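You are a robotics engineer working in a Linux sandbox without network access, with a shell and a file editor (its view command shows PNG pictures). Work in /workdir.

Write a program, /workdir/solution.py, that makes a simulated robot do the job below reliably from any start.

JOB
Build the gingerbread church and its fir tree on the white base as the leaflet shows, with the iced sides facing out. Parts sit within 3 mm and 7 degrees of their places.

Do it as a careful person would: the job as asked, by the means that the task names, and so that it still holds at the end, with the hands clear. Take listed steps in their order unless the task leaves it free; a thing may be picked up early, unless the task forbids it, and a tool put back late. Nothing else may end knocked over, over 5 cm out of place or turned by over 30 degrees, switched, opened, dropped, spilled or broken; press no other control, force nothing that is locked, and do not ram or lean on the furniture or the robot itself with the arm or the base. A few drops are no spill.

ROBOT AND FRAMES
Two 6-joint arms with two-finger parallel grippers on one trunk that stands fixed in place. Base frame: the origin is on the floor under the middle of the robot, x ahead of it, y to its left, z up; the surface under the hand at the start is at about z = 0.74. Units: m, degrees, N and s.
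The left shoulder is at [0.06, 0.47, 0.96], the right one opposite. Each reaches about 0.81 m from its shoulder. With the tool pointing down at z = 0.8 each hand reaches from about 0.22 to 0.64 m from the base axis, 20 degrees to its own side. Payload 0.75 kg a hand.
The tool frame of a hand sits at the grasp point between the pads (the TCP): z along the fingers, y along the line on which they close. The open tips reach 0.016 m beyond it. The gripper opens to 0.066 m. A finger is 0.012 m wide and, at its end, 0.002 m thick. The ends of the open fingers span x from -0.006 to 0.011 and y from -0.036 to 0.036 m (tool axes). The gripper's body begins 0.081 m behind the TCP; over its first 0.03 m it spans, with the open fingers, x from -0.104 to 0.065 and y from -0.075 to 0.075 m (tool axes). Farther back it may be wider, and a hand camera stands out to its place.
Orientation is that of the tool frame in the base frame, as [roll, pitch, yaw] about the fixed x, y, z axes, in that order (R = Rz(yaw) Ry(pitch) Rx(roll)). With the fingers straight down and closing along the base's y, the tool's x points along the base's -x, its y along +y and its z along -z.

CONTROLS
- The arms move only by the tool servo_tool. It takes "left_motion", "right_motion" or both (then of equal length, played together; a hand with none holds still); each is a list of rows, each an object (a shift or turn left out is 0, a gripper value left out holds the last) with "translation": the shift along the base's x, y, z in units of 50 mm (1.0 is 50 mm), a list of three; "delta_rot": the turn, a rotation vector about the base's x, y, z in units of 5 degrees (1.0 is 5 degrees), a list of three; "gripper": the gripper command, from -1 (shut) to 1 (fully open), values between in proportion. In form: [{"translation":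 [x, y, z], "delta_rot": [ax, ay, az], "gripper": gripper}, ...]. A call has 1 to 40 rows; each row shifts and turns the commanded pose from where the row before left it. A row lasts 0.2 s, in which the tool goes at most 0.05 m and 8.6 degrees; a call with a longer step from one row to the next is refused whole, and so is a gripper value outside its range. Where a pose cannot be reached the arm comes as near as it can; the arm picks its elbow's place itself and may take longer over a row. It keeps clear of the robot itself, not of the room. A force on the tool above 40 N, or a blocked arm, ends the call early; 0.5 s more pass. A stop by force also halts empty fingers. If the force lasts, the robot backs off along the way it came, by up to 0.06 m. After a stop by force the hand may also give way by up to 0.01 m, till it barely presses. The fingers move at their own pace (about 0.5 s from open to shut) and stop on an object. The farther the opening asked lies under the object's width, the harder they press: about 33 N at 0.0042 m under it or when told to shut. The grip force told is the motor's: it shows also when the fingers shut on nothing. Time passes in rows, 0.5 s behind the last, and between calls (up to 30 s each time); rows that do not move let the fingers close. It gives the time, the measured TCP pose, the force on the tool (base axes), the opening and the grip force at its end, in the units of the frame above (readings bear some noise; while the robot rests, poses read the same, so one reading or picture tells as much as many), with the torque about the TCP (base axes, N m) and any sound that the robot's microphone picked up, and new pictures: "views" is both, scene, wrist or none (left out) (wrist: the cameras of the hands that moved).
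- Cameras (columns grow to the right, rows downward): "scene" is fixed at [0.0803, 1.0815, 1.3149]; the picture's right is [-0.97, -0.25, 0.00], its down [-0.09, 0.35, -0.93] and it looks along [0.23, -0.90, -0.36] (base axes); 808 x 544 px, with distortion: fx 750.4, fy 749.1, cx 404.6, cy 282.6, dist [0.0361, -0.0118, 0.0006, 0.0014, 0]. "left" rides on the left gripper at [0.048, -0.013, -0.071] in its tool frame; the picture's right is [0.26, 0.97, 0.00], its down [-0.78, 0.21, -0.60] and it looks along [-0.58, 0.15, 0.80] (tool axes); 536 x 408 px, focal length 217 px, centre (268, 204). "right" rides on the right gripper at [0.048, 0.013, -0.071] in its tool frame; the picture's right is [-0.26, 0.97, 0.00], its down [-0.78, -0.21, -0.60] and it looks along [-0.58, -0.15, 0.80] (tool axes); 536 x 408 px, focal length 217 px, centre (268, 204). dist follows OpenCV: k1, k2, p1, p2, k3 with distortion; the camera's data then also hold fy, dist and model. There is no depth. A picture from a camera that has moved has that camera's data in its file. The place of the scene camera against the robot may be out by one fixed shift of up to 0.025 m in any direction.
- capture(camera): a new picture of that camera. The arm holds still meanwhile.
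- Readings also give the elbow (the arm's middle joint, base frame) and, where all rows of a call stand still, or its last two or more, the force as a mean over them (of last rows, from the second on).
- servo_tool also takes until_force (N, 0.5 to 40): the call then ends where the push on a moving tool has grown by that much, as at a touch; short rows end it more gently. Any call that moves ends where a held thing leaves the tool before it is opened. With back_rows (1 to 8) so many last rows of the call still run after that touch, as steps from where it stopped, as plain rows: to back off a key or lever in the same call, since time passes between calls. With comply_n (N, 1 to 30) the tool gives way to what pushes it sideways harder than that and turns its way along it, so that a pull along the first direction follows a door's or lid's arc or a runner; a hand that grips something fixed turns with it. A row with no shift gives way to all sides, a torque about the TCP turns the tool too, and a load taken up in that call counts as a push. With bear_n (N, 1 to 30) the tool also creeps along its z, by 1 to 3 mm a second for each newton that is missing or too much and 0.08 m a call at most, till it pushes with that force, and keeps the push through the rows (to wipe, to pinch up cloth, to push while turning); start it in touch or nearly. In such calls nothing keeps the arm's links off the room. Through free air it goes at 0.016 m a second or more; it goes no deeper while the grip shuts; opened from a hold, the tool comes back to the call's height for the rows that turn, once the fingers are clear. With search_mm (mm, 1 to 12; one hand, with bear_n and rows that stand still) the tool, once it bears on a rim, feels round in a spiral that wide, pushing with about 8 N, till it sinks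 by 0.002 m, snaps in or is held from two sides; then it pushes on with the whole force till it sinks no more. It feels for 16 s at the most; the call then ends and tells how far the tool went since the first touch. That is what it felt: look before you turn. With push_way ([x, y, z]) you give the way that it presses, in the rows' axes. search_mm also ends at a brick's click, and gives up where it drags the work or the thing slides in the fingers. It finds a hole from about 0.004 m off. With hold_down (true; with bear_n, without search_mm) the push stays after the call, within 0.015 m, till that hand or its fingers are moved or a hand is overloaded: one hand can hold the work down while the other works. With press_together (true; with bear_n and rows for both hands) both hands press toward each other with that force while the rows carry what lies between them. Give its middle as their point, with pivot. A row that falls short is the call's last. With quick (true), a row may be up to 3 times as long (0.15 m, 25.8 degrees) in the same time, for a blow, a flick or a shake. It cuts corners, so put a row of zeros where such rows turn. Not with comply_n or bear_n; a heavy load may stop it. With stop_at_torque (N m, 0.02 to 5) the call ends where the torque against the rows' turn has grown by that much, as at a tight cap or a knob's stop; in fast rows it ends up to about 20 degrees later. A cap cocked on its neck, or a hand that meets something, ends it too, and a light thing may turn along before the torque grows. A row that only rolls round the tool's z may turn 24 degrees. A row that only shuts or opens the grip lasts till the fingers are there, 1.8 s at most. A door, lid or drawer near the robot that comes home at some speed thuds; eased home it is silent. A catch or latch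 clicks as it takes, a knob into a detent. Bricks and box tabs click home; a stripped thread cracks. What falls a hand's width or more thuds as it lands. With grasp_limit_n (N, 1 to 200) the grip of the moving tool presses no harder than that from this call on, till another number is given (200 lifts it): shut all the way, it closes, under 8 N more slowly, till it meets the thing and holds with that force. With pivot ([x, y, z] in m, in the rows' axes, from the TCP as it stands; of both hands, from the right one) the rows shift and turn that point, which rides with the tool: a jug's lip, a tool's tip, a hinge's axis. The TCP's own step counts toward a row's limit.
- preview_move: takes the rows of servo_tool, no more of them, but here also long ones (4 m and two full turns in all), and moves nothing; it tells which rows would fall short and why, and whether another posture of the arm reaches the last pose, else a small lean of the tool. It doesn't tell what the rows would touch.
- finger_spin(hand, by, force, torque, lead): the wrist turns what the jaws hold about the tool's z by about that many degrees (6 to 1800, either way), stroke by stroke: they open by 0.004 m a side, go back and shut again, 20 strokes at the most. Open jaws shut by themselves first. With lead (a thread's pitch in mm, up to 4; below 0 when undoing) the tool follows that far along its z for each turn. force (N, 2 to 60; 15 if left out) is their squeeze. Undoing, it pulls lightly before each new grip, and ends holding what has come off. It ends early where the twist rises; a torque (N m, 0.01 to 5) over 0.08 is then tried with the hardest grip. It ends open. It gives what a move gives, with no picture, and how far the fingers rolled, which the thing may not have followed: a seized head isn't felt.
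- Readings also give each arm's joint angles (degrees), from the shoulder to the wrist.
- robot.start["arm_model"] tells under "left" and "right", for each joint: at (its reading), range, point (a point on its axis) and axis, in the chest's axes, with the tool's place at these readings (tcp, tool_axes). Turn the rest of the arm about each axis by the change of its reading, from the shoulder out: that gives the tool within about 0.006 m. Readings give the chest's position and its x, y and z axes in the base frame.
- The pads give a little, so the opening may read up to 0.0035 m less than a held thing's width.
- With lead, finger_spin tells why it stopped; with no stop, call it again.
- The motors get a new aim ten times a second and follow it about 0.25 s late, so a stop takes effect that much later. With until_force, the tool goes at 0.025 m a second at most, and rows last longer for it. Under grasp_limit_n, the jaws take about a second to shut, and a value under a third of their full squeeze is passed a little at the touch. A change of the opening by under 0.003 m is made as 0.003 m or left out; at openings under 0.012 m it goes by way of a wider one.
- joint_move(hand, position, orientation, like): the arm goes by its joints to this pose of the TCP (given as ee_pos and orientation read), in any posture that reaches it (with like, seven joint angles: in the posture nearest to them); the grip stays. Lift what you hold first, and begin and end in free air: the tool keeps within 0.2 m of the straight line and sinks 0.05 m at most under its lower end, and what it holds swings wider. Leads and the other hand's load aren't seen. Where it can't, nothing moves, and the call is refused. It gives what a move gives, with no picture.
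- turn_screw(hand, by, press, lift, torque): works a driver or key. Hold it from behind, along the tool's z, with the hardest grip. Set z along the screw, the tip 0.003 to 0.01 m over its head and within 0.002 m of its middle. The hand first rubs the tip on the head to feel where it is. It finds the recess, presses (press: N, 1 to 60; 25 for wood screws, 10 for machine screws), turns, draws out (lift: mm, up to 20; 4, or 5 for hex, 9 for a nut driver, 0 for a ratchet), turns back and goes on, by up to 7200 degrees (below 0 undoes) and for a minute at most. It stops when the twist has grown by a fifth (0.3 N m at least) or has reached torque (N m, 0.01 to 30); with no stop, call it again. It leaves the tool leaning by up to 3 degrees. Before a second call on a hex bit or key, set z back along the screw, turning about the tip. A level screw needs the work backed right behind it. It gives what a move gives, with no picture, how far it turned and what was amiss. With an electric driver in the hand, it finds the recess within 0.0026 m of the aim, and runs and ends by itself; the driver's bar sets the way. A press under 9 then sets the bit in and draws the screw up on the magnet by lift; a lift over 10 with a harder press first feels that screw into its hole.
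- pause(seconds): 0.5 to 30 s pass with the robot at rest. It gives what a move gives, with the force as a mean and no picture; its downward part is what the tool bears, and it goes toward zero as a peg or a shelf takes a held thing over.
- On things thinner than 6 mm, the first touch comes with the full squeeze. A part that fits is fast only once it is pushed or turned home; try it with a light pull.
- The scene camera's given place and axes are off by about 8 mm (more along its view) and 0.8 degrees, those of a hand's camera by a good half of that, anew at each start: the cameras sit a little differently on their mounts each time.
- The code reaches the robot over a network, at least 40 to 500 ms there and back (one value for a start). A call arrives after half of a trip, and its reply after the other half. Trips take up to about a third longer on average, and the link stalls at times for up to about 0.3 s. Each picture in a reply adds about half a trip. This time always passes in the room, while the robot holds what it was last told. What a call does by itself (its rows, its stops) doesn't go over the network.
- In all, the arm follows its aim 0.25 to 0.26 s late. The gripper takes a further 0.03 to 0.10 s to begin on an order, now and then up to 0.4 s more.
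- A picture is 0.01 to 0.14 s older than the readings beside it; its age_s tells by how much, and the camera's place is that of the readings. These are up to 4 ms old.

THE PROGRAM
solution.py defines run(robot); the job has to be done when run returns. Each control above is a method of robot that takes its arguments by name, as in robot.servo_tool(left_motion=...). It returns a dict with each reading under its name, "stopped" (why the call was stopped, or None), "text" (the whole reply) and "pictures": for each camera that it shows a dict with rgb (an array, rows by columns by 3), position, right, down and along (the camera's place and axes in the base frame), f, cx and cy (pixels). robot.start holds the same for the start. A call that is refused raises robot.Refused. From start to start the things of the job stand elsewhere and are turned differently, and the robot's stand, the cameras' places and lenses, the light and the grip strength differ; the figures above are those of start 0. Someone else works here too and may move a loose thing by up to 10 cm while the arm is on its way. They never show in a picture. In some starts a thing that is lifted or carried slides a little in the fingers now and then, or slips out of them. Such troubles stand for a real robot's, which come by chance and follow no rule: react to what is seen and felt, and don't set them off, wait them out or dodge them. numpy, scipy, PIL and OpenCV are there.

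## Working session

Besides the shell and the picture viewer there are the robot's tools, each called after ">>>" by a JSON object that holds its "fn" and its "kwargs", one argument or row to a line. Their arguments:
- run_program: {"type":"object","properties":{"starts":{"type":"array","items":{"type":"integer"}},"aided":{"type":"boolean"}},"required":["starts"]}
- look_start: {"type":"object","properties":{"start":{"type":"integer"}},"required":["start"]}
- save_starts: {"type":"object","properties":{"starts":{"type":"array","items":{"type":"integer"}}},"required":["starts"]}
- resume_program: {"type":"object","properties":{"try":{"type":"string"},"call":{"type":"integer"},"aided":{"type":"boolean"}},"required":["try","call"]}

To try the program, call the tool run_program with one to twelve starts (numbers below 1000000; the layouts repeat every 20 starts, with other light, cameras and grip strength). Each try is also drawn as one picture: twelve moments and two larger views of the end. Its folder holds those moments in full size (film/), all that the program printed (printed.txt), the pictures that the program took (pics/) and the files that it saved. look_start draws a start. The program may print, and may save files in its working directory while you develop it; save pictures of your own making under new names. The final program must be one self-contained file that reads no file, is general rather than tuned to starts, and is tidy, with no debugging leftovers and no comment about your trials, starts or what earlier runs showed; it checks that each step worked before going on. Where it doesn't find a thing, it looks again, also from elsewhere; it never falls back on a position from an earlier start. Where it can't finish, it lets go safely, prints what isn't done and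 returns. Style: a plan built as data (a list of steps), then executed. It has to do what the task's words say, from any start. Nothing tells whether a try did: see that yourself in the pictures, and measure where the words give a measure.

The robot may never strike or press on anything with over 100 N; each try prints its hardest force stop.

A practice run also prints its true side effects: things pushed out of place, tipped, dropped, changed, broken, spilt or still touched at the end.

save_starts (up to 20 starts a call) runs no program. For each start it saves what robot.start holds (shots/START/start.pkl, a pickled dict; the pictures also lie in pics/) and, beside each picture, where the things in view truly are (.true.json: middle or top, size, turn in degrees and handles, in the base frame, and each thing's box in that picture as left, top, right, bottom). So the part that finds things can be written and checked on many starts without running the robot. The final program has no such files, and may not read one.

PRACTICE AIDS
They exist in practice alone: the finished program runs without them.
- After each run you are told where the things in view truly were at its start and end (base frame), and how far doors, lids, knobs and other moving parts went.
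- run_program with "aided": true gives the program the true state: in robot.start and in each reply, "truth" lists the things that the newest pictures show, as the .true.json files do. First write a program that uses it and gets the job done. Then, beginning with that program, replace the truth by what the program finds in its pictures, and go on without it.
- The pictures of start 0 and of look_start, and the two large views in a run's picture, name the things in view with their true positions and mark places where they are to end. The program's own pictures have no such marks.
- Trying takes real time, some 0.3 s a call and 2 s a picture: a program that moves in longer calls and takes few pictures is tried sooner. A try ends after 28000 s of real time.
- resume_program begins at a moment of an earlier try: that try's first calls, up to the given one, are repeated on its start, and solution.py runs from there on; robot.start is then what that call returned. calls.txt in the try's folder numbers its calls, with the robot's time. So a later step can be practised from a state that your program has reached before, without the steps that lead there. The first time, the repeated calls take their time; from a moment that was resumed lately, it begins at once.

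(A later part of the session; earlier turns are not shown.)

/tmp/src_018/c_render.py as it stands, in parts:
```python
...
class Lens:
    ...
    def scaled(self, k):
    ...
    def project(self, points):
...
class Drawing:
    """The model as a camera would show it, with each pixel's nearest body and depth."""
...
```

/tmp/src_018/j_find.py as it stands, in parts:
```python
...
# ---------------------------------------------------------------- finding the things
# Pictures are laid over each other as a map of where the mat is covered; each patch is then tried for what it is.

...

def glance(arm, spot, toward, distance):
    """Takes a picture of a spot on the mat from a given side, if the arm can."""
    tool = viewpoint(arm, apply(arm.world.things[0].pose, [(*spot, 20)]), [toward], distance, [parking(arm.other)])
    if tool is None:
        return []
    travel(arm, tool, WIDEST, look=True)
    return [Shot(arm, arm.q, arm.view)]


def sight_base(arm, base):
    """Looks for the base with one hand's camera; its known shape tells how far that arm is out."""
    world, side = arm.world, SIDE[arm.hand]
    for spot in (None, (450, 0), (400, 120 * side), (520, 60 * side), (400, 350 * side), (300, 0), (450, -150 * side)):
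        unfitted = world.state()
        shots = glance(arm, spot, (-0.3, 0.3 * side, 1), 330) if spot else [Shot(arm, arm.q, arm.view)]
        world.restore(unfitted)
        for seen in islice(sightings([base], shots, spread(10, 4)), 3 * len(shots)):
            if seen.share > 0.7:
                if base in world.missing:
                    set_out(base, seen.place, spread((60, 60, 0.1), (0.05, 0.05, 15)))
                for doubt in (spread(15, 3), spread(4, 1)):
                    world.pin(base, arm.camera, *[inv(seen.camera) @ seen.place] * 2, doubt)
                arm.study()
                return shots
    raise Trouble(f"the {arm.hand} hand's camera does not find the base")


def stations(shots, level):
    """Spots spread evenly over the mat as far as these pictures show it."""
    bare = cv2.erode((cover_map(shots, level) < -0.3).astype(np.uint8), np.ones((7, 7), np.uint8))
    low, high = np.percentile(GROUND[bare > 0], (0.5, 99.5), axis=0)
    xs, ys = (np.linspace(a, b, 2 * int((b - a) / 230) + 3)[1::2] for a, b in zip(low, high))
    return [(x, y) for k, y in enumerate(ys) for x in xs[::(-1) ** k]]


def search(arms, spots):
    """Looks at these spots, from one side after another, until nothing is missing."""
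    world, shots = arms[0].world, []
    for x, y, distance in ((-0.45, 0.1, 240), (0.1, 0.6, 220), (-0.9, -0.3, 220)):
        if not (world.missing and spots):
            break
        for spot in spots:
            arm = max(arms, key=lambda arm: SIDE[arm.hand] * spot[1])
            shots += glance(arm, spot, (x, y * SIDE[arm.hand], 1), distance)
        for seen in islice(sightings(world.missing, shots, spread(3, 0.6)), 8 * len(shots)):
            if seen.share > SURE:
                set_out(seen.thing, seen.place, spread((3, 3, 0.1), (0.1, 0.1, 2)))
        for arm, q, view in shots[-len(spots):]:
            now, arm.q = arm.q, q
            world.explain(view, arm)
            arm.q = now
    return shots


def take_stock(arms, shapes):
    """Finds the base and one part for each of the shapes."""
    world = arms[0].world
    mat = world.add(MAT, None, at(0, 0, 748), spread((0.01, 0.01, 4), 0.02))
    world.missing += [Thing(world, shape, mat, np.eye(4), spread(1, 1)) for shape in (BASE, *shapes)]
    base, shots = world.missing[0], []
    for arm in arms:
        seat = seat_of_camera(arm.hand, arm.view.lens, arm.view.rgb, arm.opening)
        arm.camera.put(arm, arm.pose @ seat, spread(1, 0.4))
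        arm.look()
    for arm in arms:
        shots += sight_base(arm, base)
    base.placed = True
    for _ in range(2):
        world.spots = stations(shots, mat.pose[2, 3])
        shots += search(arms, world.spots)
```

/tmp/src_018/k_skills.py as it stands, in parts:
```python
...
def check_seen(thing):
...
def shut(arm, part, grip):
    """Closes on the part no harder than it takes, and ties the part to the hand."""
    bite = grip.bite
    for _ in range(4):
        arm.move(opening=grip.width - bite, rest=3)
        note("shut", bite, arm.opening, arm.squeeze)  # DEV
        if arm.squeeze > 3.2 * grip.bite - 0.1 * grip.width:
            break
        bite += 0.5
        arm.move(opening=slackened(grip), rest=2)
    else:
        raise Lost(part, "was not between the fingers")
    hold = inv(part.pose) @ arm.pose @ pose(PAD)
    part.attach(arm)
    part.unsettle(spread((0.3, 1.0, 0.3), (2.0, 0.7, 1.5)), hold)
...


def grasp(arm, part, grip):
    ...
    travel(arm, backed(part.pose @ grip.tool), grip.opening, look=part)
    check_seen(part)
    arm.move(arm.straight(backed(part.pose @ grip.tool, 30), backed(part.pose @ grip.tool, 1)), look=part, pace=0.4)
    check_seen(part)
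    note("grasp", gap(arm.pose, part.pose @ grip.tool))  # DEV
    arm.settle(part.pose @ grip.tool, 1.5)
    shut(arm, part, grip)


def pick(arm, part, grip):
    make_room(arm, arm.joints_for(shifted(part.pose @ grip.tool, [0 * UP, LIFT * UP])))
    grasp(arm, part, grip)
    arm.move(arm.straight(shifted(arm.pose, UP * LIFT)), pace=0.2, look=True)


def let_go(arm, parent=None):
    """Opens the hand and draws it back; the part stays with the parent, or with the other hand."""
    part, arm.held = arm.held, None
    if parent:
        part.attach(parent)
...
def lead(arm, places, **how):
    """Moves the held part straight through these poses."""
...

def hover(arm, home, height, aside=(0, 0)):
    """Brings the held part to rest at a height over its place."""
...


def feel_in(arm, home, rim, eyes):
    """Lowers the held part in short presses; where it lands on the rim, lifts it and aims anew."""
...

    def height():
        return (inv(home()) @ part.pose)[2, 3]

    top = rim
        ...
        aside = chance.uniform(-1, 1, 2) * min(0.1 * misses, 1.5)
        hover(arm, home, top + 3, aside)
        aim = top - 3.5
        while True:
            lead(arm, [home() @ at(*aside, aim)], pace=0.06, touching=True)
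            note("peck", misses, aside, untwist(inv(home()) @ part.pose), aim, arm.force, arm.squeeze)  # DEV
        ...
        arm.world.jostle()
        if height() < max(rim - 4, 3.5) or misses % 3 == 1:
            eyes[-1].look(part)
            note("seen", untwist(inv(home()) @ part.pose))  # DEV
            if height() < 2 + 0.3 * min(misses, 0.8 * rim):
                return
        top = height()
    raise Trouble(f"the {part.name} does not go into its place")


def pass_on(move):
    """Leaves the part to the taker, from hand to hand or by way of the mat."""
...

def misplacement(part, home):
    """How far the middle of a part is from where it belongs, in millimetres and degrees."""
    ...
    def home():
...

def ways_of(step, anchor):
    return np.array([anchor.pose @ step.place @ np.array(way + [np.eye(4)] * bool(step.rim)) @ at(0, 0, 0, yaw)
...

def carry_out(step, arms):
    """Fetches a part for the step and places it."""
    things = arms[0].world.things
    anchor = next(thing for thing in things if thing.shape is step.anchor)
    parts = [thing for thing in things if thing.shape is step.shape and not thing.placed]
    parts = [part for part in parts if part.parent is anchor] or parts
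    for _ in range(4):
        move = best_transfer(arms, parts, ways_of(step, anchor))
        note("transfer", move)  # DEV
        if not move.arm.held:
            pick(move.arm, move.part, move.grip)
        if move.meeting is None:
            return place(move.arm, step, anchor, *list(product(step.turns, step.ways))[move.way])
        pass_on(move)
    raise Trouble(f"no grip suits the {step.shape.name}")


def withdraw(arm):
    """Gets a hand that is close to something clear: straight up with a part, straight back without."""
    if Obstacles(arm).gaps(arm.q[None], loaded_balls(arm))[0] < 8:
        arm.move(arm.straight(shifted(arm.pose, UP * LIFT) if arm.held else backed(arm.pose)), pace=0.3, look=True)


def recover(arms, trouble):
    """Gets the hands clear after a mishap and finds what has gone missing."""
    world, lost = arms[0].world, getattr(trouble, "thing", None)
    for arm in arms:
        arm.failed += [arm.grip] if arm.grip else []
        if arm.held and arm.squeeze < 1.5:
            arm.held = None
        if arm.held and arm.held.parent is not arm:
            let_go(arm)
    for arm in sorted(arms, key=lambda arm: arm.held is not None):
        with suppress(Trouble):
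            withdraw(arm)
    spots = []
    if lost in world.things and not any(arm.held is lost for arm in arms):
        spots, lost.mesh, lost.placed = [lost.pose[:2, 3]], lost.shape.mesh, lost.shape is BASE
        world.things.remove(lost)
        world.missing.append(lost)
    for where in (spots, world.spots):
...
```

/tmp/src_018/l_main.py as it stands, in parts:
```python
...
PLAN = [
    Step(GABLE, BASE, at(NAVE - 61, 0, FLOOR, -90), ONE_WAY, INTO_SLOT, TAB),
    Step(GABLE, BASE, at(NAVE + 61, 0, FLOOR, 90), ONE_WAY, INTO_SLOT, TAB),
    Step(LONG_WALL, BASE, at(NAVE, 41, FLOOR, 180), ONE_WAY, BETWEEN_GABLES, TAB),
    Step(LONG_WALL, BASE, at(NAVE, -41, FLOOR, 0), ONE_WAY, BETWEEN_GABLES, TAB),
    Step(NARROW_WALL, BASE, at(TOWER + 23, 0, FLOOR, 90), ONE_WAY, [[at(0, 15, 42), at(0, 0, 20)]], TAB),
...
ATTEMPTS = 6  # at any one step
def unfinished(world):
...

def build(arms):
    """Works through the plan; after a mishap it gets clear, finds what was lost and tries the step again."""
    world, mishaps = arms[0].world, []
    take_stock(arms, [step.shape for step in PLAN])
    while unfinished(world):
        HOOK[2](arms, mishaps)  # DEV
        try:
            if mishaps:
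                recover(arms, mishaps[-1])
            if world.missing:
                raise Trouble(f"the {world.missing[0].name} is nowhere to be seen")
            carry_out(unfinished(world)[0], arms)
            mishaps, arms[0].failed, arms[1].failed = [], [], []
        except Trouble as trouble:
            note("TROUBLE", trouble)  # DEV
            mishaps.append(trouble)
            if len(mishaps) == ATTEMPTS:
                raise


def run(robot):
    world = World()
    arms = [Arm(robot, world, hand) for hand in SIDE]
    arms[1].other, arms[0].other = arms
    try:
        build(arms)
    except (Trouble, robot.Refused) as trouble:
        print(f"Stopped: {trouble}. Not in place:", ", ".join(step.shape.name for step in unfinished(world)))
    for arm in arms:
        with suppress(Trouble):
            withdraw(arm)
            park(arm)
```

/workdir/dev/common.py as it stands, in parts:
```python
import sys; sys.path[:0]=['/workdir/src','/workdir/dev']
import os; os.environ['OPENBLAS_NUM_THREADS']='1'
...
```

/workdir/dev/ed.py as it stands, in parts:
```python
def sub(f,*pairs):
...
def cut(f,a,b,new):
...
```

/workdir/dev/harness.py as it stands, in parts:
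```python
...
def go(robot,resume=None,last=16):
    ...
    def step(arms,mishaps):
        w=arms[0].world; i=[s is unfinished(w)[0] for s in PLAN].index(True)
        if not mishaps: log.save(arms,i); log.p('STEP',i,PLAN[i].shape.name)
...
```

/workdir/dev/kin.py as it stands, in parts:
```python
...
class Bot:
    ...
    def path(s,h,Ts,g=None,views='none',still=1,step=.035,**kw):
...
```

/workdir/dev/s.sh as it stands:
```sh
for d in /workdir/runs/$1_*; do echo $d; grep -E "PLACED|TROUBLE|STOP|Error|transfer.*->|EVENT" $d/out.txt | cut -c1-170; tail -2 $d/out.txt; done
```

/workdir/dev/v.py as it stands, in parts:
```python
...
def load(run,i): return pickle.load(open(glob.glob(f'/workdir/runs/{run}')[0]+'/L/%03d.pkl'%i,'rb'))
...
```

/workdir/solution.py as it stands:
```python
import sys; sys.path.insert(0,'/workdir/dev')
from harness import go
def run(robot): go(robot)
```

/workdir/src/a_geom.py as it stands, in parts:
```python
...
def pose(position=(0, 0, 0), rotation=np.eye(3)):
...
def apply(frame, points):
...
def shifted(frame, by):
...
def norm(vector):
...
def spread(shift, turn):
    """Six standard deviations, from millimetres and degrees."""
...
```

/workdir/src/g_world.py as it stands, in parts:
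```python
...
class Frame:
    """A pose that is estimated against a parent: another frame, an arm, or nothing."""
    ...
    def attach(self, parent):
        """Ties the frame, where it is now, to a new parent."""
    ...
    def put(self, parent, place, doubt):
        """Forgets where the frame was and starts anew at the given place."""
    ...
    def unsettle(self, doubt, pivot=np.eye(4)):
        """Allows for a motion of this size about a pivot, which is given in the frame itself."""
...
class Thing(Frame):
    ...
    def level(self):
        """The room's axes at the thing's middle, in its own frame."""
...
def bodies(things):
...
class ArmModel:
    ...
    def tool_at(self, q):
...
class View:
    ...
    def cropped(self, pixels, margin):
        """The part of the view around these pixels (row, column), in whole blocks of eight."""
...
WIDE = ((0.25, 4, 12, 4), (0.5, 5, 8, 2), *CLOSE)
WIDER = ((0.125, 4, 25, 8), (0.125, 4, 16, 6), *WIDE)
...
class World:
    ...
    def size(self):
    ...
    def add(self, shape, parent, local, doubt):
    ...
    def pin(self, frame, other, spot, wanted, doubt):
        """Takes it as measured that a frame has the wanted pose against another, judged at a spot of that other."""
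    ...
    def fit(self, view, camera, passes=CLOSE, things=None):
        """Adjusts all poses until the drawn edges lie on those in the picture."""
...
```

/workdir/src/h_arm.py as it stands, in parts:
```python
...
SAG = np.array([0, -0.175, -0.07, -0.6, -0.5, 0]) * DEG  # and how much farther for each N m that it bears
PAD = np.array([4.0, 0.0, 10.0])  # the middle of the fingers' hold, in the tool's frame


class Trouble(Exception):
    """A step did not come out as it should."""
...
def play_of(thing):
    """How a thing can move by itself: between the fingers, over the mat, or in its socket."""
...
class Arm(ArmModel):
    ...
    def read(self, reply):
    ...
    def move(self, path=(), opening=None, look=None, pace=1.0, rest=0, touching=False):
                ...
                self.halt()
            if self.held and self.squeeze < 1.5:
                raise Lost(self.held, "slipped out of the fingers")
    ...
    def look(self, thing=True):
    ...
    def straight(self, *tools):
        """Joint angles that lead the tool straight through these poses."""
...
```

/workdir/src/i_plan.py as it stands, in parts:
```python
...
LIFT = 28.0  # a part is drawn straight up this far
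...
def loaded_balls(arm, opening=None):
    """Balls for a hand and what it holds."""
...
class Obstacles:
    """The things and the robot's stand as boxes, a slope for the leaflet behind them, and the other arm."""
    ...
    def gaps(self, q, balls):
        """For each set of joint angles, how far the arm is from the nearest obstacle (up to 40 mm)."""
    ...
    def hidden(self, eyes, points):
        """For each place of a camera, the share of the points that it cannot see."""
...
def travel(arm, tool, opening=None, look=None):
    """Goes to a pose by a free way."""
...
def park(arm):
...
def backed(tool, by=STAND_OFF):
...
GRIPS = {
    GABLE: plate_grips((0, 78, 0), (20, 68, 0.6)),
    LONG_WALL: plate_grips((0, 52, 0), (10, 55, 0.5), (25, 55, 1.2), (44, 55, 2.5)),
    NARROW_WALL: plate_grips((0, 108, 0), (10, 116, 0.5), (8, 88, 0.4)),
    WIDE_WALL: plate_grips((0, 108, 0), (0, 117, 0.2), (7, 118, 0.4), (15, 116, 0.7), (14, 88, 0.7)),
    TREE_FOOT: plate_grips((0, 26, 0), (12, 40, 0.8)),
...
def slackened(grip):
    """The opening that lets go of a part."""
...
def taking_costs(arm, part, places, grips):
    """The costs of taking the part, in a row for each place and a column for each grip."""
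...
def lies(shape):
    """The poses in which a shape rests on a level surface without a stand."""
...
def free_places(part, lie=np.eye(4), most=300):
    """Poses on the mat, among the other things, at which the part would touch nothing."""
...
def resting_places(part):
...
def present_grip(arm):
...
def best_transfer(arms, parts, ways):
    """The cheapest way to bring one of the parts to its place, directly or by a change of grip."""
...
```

```bash
cd /workdir && cat > /tmp/e.py <<'EOF'
import sys; sys.path.insert(0,'/workdir/dev')
from ed import *
cut('src/j_find.py','# Pictures are laid over','def glance','''# Pictures are laid over each other as a map of what is unexplained; each patch is then tried for what it is.

SURE = 0.55  # the share of its edges by which a thing counts as found
CELL = 2.5
GROUND = np.dstack(np.meshgrid(np.arange(150, 800, CELL), np.arange(-800, 800, CELL)))
LEVEL, ASKEW = spread((6, 6, 0.2), (0.2, 0.2, 10)), spread(6, 10)  # doubts about a pose, in the room's axes

Shot = namedtuple("Shot", "arm q view")
Guess = namedtuple("Guess", "thing place stand doubt")
Sighting = namedtuple("Sighting", "merit share guess camera")


def camera_of(shot):
    return shot.arm.tool_at(shot.q) @ shot.arm.camera.local


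def novelty(shot, known):
    """For each pixel: -1 where it shows the mat or the base, 0 for a hand or a known thing, and 1 elsewhere."""
    view, cast = shot.view, np.zeros(2)
    hues = hue(cv2.GaussianBlur(view.rgb.astype(np.float32), (5, 5), 0))

    def shows(colour):
        return np.linalg.norm(hues - cast - hue(np.array(colour)), axis=2) < 0.18

    for _ in range(3):
        cast = np.median(np.vstack([cast, hues[shows(TEAL) & ~view.hidden] - hue(np.array(TEAL))]), 0)
    owner = Drawing(view.lens, camera_of(shot), bodies(known), 1).owner
    on_base = np.isin(owner, [k for k, thing in enumerate(known) if thing.shape is BASE])
    return np.where(shows(TEAL) | shows(WHITE) & on_base, -1, (owner <= 0) | on_base) * ~view.hidden


def cover_map(shots, known):
    """The novelty of the ground as seen from above, a little over the mat."""
    votes = np.zeros(GROUND.shape, np.float32)
    points = np.dstack([GROUND, np.full(GROUND.shape[:2], known[0].pose[2, 3] + TAB)])
    for shot in shots:
        near, image = apply(inv(camera_of(shot)), points), novelty(shot, known).astype(np.float32)
        pixels = shot.view.lens.project(near).astype(np.float32)
        laid = cv2.remap(np.dstack([image, abs(image)]), pixels, None, cv2.INTER_LINEAR)
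        votes += laid * (300 / np.linalg.norm(near, axis=2, keepdims=True)) ** 4
    return votes[..., 0] / (votes[..., 1] + 0.02)


def footprint(shape, place, origin, size):
    """The cells of a map with this origin and size that the lower part of a shape covers."""
    cells = np.zeros(size, np.uint8)
    corners = apply(place, shape.boxes[:, :1] + shape.boxes[:, 1:] * list(product((-1, 1), repeat=3)))
    for box in corners[corners[..., 2].min(1) < corners[..., 2].min() + 20]:
        cv2.fillConvexPoly(cells, cv2.convexHull(np.rint((box[:, :2] - origin) / CELL).astype(np.int32)), 1)
    return cells


def likeness(cover, shape, stand, lie):
    """For each cell, how well the shape's footprint fits there (up to 2), and at which yaw."""
    half, yaws, scores = int(norm(shape.size) / 2 / CELL) + 10, np.arange(0, 180 if lie[2, 2] > 0.5 else 360, 6), []
    for yaw in yaws:
        inside = np.max([footprint(own, at(0, 0, 0, yaw) @ lie, -half * CELL, (2 * half + 1,) * 2)
                         for own in (shape, stand) if own], 0)
        around = cv2.dilate(inside, np.ones((9, 9), np.uint8)) - inside
        kernel = inside / inside.sum() - around / around.sum()
        scores.append(cv2.filter2D(cover, -1, kernel, borderType=cv2.BORDER_CONSTANT))
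    return np.max(scores, 0), yaws[np.argmax(scores, 0)]


def set_out(guess, scale=1.0):
    """Enters a thing, with its stand, as found on the mat."""
    thing, world = guess.thing, guess.thing.world
    lowest, mat = thing, world.things[0]
    thing.put(mat, guess.place, spread(0.05, 0.05))
    if guess.stand:
        if thing.stand:
            world.things.remove(thing.stand)
        local = inv(mat.pose) @ guess.place @ at(0, 0, -thing.shape.raised)
        lowest = thing.stand = world.add(guess.stand, mat, local, spread(0.05, 0.05))
        thing.put(lowest, guess.place, spread((0.4, 0.3, 0.1), (0.7, 0.1, 0.5)))
    lowest.unsettle(guess.doubt * scale, lowest.level())
    world.things.append(thing)
    world.missing.remove(thing)


def sighting(guess, shots, known, play):
    """Tries a guess on the pictures that would show most of it, with this play in the cameras' poses."""
    trial, shape = World(), guess.thing.shape
    for thing in known:
        if thing.shape in (MAT, BASE) or norm(gap(thing.pose, guess.place)[:2]) < 140:
            trial.add(thing.shape, None, thing.pose, spread(0.2, 0.02))
    count = len(trial.things)
    trial.missing.append(Thing(trial, shape, None, guess.place, spread(1, 1)))
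    set_out(guess._replace(thing=trial.missing[0]))

    def shown(shot):
        owner = Drawing(shot.view.lens.scaled(0.25), camera_of(shot), bodies(trial.things), 1).owner
        return (owner >= count) & (cv2.resize(shot.view.hidden.astype(np.uint8), owner.shape[::-1]) == 0)

    found, due, camera = 0.0, 40.0, None
    for shot in sorted(shots, key=lambda shot: -shown(shot).sum())[:3]:
        if shown(shot).sum() > 20:
            camera = Frame(trial, None, camera_of(shot), play)
            view = shot.view.cropped(4 * np.argwhere(shown(shot)), 48)
            trial.fit(view, camera, WIDE if shape is not BASE else WIDER[:2] + WIDER)
            found += sum(thing.match * thing.edges for thing in trial.things[count:])
            due += sum(thing.edges for thing in trial.things[count:])
    place = trial.things[count].pose @ at(0, 0, shape.raised if guess.stand else 0)
    return Sighting(found - 0.35 * due, found / due, guess._replace(place=place), camera and camera.pose)


def best_sighting(guesses, *evidence):
    """The best of the guesses, after trying it also with its other face to the front and, if it has strayed, askew."""
    seen = max((sighting(guess, *evidence) for guess in guesses), key=lambda option: option.merit)
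    if seen.guess.thing.haunts and not seen.guess.stand:
        askew = sighting(seen.guess._replace(doubt=ASKEW), *evidence)
        seen = askew if askew.share > seen.share + 0.08 else seen
    turned = sighting(seen.guess._replace(place=seen.guess.place @ at(0, 0, 0, 180)), *evidence)
    note("seen", seen.guess.thing.name, seen.guess.place[:3, 3], int(seen.merit), seen.share, int(turned.merit), turned.share)  # DEV
    return max(seen, turned, key=lambda option: option.merit)


def sightings(sought, shots, play):
    """Yields what best explains each place worth a look, the likeliest first; sought may shrink meanwhile."""
    world, kinds = sought[0].world, []
    known = [thing for thing in world.things if thing not in sought]
    for thing in [thing for thing in sought if thing.haunts]:
        yield best_sighting([Guess(thing, place, None, LEVEL) for place in thing.haunts], shots, known, play)
    cover = cover_map(shots, known)
    settled, floor = np.zeros(cover.shape, np.uint8), np.zeros(cover.shape)
    for thing in known:
        floor += BASE_TOP * (thing.shape is BASE) * footprint(thing.shape, thing.pose, GROUND[0, 0], cover.shape)
    for shape, strayed in {thing.shape: thing.haunts for thing in sought}.items():
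        ways = [(shape.stand, at(0, 0, shape.raised))] if shape.stand else []
        ways += [(None, lie) for lie in lies(shape) if strayed or not shape.stand]
        kinds += [(shape, stand, lie, *likeness(cover, shape, stand, lie)) for stand, lie in ways]
    while sought:
        for thing in set(world.things) - set(known) - set(sought):
            settled |= footprint(thing.shape, thing.pose, GROUND[0, 0], cover.shape)
        wanted = {thing.shape: thing for thing in sought}
        kinds = [kind for kind in kinds if kind[0] in wanted]
        best = np.max([scores for *_, scores, _ in kinds], 0) * (1 - settled)
        if best.max() < 0.55:
            return
        patch = np.linalg.norm(GROUND - GROUND.reshape(-1, 2)[best.argmax()], axis=2) < 20
        settled, guesses = settled | patch, []
        for shape, stand, lie, scores, yaws in kinds:
            k = scores[patch].argmax()
            place = known[0].pose @ at(*GROUND[patch][k], floor[patch][k], yaws[patch][k])
            turns = (0, 90) if shape is LID else (0, 180) if shape.sided else (0,)
            if scores[patch][k] > 0.75 * best.max():
                guesses += [Guess(wanted[shape], place @ at(0, 0, 0, turn) @ lie, stand, LEVEL) for turn in turns]
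        yield best_sighting(guesses, shots, known, play)


''')
sub('src/j_find.py','''                    set_out(base, seen.place, spread((60, 60, 0.1), (0.05, 0.05, 15)))''','''                    set_out(seen.guess._replace(doubt=spread((60, 60, 0.1), (0, 0, 15))))''',
'inv(seen.camera) @ seen.place','inv(seen.camera) @ seen.guess.place',
'def stations(shots, level):','def stations(shots, known):',
'(cover_map(shots, level) < -0.3)','(cover_map(shots, known) < -0.3)',
'set_out(seen.thing, seen.place, spread((3, 3, 0.1), (0.1, 0.1, 2)))','set_out(seen.guess, 0.35)',
'stations(shots, mat.pose[2, 3])','stations(shots, world.things)')

sub('src/k_skills.py','''        if arm.squeeze > 3.2 * grip.bite - 0.1 * grip.width:
            break
        bite += 0.5
''','''        if arm.squeeze > min(1 + 0.8 * grip.bite ** 2, 7.5):
            break
        bite *= 1.15
''',
'''    for _ in range(4):
        arm.move(opening=grip.width - bite, rest=3)''','''    for _ in range(5):
        arm.move(opening=grip.width - bite, rest=3)''',
'''        if height() < max(rim - 4, 3.5) or misses % 3 == 1:
            eyes[-1].look(part)
''','''        if height() < max(rim - 4, 3.5) or misses % 3 == 1:
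            if misses % 6 == 4:
                part.unsettle(play_of(part).near / 2, play_of(part).pivot)
                arm.look()
            eyes[-1].look(part)
''')
cut('src/k_skills.py','def pass_on','def misplacement','''def set_down(arm, place):
    """Puts the held part back on its stand or down on the mat."""
    part = arm.held
    on_stand = part.stand and norm(gap(place, part.stand.pose)[:2]) < 5
    support, rim = (part.stand, part.stand.shape.size[2]) if on_stand else (arm.world.things[0], 4)
    local = inv(support.pose) @ place
    travel(arm, shifted(place, UP * LIFT) @ inv(part.local), look=True)
    lead(arm, [shifted(support.pose @ local, UP * (rim + 4))], pace=0.3)
    feel_in(arm, lambda: support.pose @ local, rim, [arm])
    let_go(arm, support)


def pass_on(move):
    """Leaves the part to the taker, from hand to hand or by putting it down."""
    if move.in_air:
        travel(move.arm, move.meeting @ inv(move.part.local), look=True)
        grasp(move.taker, move.part, move.second)
        let_go(move.arm)
        park(move.arm)
    else:
        set_down(move.arm, move.meeting)
        pick(move.taker, move.part, move.second)


''')
cut('src/k_skills.py','def hover','def feel_in','''def hover(arm, target):
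    """Brings the held part to rest at a pose."""
    for _ in range(4):
        lead(arm, [target], pace=0.08)
        off = gap(arm.held.pose, target)
        note("hover", off[:3], arm.force)  # DEV
        if norm(off[:2]) < 1.6 and abs(off[2]) < 2:
            return


''')
sub('src/k_skills.py','''        return (inv(home()) @ part.pose)[2, 3]
''','''        return part.pose[2, 3] - home()[2, 3]
''','hover(arm, home, top + 3, aside)','hover(arm, shifted(home(), (*aside, top + 3)))',
'lead(arm, [home() @ at(*aside, aim)], pace=0.06, touching=True)','lead(arm, [shifted(home(), (*aside, aim))], pace=0.06, touching=True)')
cut('src/k_skills.py','    check_seen(part)\n    shift, angle','def ways_of','''    check_seen(part)
    if not sign_off(part, step, anchor, len(arm.failed)):
        raise Trouble("the {} sits {:.0f} mm and {:.0f} degrees off".format(part.name, *misplacement(part, home())))


def sign_off(part, step, anchor, failures):
    """Counts the step as done if the part sits in its place."""
    for local in step.place @ [at(0, 0, 0, yaw) for yaw in step.turns]:
        shift, angle = misplacement(part, anchor.pose @ local)
        if shift < (3.5 if step.rim else 2.0) + 0.2 * failures and angle < 6:
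            part.attach(anchor)
            if step.rim:
                part.world.pin(part, anchor, step.place, local, spread((0.5, 0.5, 0.2), (0.7, 0.3, 1)))
            part.placed = step
    return part.placed


''')
cut('src/k_skills.py','def carry_out',None,'''def carry_out(step, arms):
    """Fetches a part for the step and places it."""
    things = arms[0].world.things
    anchor = next(thing for thing in things if thing.shape is step.anchor)
    parts = [thing for thing in things if thing.shape is step.shape and not thing.placed]
    parts = [part for part in parts if part.parent is anchor or part.haunts] or parts
    if not any(arm.held for arm in arms) and sign_off(parts[0], step, anchor, 0):
        return
    for _ in range(4):
        move = best_transfer(arms, parts, ways_of(step, anchor))
        note("transfer", move)  # DEV
        if not move.arm.held:
            pick(move.arm, move.part, move.grip)
        if move.meeting is None:
            return place(move.arm, step, anchor, *list(product(step.turns, step.ways))[move.way])
        pass_on(move)
    raise Trouble(f"no grip suits the {step.shape.name}")


def look_over(arms):
    """Makes sure from both sides that all that was placed is still there."""
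    world = arms[0].world
    base = next(thing for thing in world.things if thing.shape is BASE)
    for arm in arms:
        park(arm.other)
        if glance(arm, base.pose[:2, 3], (-0.6, 0.7 * SIDE[arm.hand], 1), 330):
            note("over", *[(t.name, int(t.area), float(t.alike), t.match) for t in world.things if t.placed])  # DEV
            for thing in world.things:
                if thing.placed:
                    check_seen(thing)


# ---------------------------------------------------------------- after a mishap


def withdraw(arm):
    """Gets a hand that is close to something clear: straight up with a part, straight back without."""
    if Obstacles(arm).gaps(arm.q[None], loaded_balls(arm))[0] < 8:
        arm.move(arm.straight(shifted(arm.pose, UP * LIFT) if arm.held else backed(arm.pose)), pace=0.3, look=True)


def get_clear(arms):
    """Settles which hand holds the part, if any, and gets both clear of the work."""
    for arm in arms:
        arm.failed += [arm.grip] if arm.grip else []
        if arm.held and arm.squeeze < EMPTY:
            arm.held = None
            arm.move(opening=slackened(arm.grip), rest=2)
    for arm in arms:
        if arm.held and arm.held.parent is not arm:
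            let_go(arm) if arm.other.held else arm.held.attach(arm)
    for arm in sorted(arms, key=lambda arm: arm.held is not None):
        with suppress(Trouble):
            withdraw(arm)


def find_again(arms, lost, step):
    """Looks for what has gone missing: first around where it was, then everywhere."""
    world, spots = arms[0].world, []
    if lost in world.things and not any(arm.held is lost for arm in arms):
        homes = [thing.pose @ step.place for thing in world.things if (thing.shape, lost.shape) == step[1::-1]]
        homes += resting_places(lost) if lost.stand else []
        lost.haunts = [lost.pose] + [home for home in homes if norm(gap(home, lost.pose)[:2]) < 60]
        spots = [lost.pose[:2, 3] + (0, aside) for aside in (-45, 45)]
        lost.mesh, lost.placed = lost.shape.mesh, lost.shape is BASE
        world.things.remove(lost)
        world.missing.append(lost)
    for where in (spots, world.spots):
        search([arm for arm in arms if not arm.held], where)


def put_away(arm):
    """Sets down a part that cannot be placed: on its stand if that is in reach, or else on the mat."""
    part = arm.held
    for places in (resting_places(part), *[free_places(part, lie) for lie in (*lies(part.shape), np.eye(4))]):
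        costs = taking_costs(arm, part, places, [present_grip(arm)])[:, 0]
        if costs.min() < np.inf:
            return set_down(arm, places[costs.argmin()])
''')
sub('src/k_skills.py','''            let_go(arm) if arm.other.held else arm.held.attach(arm)
''','''            if arm.other.held:
                let_go(arm)
            else:
                arm.held.attach(arm)
''','''        homes = [thing.pose @ step.place for thing in world.things if (thing.shape, lost.shape) == step[1::-1]]
''','''        homes = [t.pose @ step.place for t in world.things if t.shape is step.anchor and lost.shape is step.shape]
''')
sub('src/h_arm.py','self.squeeze < 1.5','self.squeeze < EMPTY',"""in the tool's frame

""","""in the tool's frame
EMPTY = 1.5  # newtons of squeeze under which the fingers hold nothing

""")
cut('src/l_main.py','def build',None,'''def build(arms):
    """Works through the plan; after a mishap it gets clear, finds what was lost and tries the step again."""
    world, mishaps = arms[0].world, []
    take_stock(arms, [step.shape for step in PLAN])
    while unfinished(world) or mishaps:
        HOOK[2](arms, mishaps)  # DEV
        try:
            if mishaps:
                get_clear(arms)
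                find_again(arms, getattr(mishaps[-1], "thing", None), (unfinished(world) or PLAN)[0])
            if world.missing:
                raise Trouble(f"the {world.missing[0].name} is nowhere to be seen")
            for step in unfinished(world)[:1]:
                carry_out(step, arms)
            if not unfinished(world):
                look_over(arms)
            mishaps, arms[0].failed, arms[1].failed = [], [], []
        except Trouble as trouble:
            note("TROUBLE", trouble)  # DEV
            mishaps.append(trouble)
            if len(mishaps) == ATTEMPTS:
                raise


def run(robot):
    world = World()
    arms = [Arm(robot, world, hand) for hand in SIDE]
    arms[1].other, arms[0].other = arms
    try:
        build(arms)
    except (Trouble, robot.Refused) as trouble:
        print(f"Stopped: {trouble}. Not in place:", ", ".join(step.shape.name for step in unfinished(world)))
        with suppress(Trouble):
            get_clear(arms)
    for arm in sorted(arms, key=lambda arm: arm.held is not None):
        with suppress(Trouble):
            if arm.held:
                put_away(arm)
            park(arm)
''')
sub('dev/harness.py','i=[s is unfinished(w)[0] for s in PLAN].index(True)','i=[s is (unfinished(w) or PLAN[-1:])[0] for s in PLAN].index(True)')
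EOF
python3 /tmp/e.py; cat > dev/t45.py <<'EOF'
"""replay the survey of a run offline"""
from v import *
import j_find
run=sys.argv[1]; d=glob.glob(f'/workdir/runs/{run}')[0]
arms,_,_=pickle.load(open(d+'/state00.pkl','rb')); w=arms[0].world; old=[(t.shape,t.pose) for t in w.things]
n=[int(l.split('#')[1].split()[0]) for l in open(d+'/out.txt').read().split('STEP')[0].split('\n') if '#' in l]
shots=[]
for i in n[-8:]:
    r=load(run,i); shots.append(Shot([a for a in arms if a.hand==r['hand']][0],r['q'],r['view']))
w.missing=[t for t in w.things[2:] if t.shape in GRIPS]; w.things=w.things[:2]
for t in w.missing+w.things: t.haunts=[]; t.stand=None
HOOK[0]=lambda *a:print(*map(fmt,a)); t0=time.time()
for seen in islice(sightings(w.missing,shots,spread(3,.6)),64):
    if seen.share>SURE: set_out(seen.guess,.35)
print(time.time()-t0,w.missing,[round(min(norm(gap(t.pose,p)[:3]) for s,p in old if s is t.shape),1) for t in w.things])
EOF
cd dev; python3 t45.py 018_start1
```

```text
seen roof [250.2 -48.1 749.7] 1816 0.81 1827 0.81
seen fir tree top [263.2 410.8 749.3] 505 0.90 506 0.90
seen peppermint stick [ 247.1 -279.2  762.9] 248 0.71 253 0.72
seen roof [249.3 141.9 749.5] 1386 0.70 1391 0.71
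seen fir tree foot [263.4 311.7 749.4] 477 0.85 481 0.86
seen tower lid [ 331.8 -226.7  749.9] 863 0.87 867 0.87
seen spire top [372.4 346.9 749.4] 784 0.87 785 0.87
seen spire foot [373.6 272.4 749.4] 419 0.80 419 0.80
seen long wall [ 391.3 -321.7  750. ] 878 0.78 182 0.47
seen long wall [ 390.3 -182.5  749.8] 1379 0.80 288 0.50
seen wide tower wall [477.6 268.4 749.4] 1151 0.86 287 0.62
seen narrow tower wall [477.  357.9 749.4] 663 0.85 215 0.67
seen narrow tower wall [476.2 442.  749.3] 332 0.84 117 0.63
seen wide tower wall [372.6 426.8 749.3] 426 0.75 168 0.57
seen gable wall [ 480.6 -311.3  749.9] 1335 0.89 361 0.61
seen gable wall [ 480.  -167.2  750. ] 1327 0.90 293 0.58
26.35643172264099 [] [0.0, 0.0, 0.1, 0.7, 0.6, 1.6, 1.7, 0.0, 0.4, 0.4, 0.5, 0.6, 0.5, 0.3, 0.5, 0.6, 0.6, 0.6, 0.5, 0.5, 0.6, 0.7, 0.7, 1.2, 1.1, 0.7, 0.6, 1.4, 1.2, 1.0, 0.9]
```

```bash
cd /workdir && ls && wc -l src/* && cat solution.py && cat dev/harness.py && cat dev/s.sh
```

```text
dev
pics
runs
shots
solution.py
src
start0
      0 src/__pycache__
     98 src/a_geom.py
    124 src/c_render.py
    132 src/d_match.py
    194 src/e_shapes.py
    120 src/f_kin.py
    331 src/g_world.py
    144 src/h_arm.py
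    366 src/i_plan.py
    223 src/j_find.py
    302 src/k_skills.py
     74 src/l_main.py
   2108 totalwc: src/__pycache__: Is a directory
```

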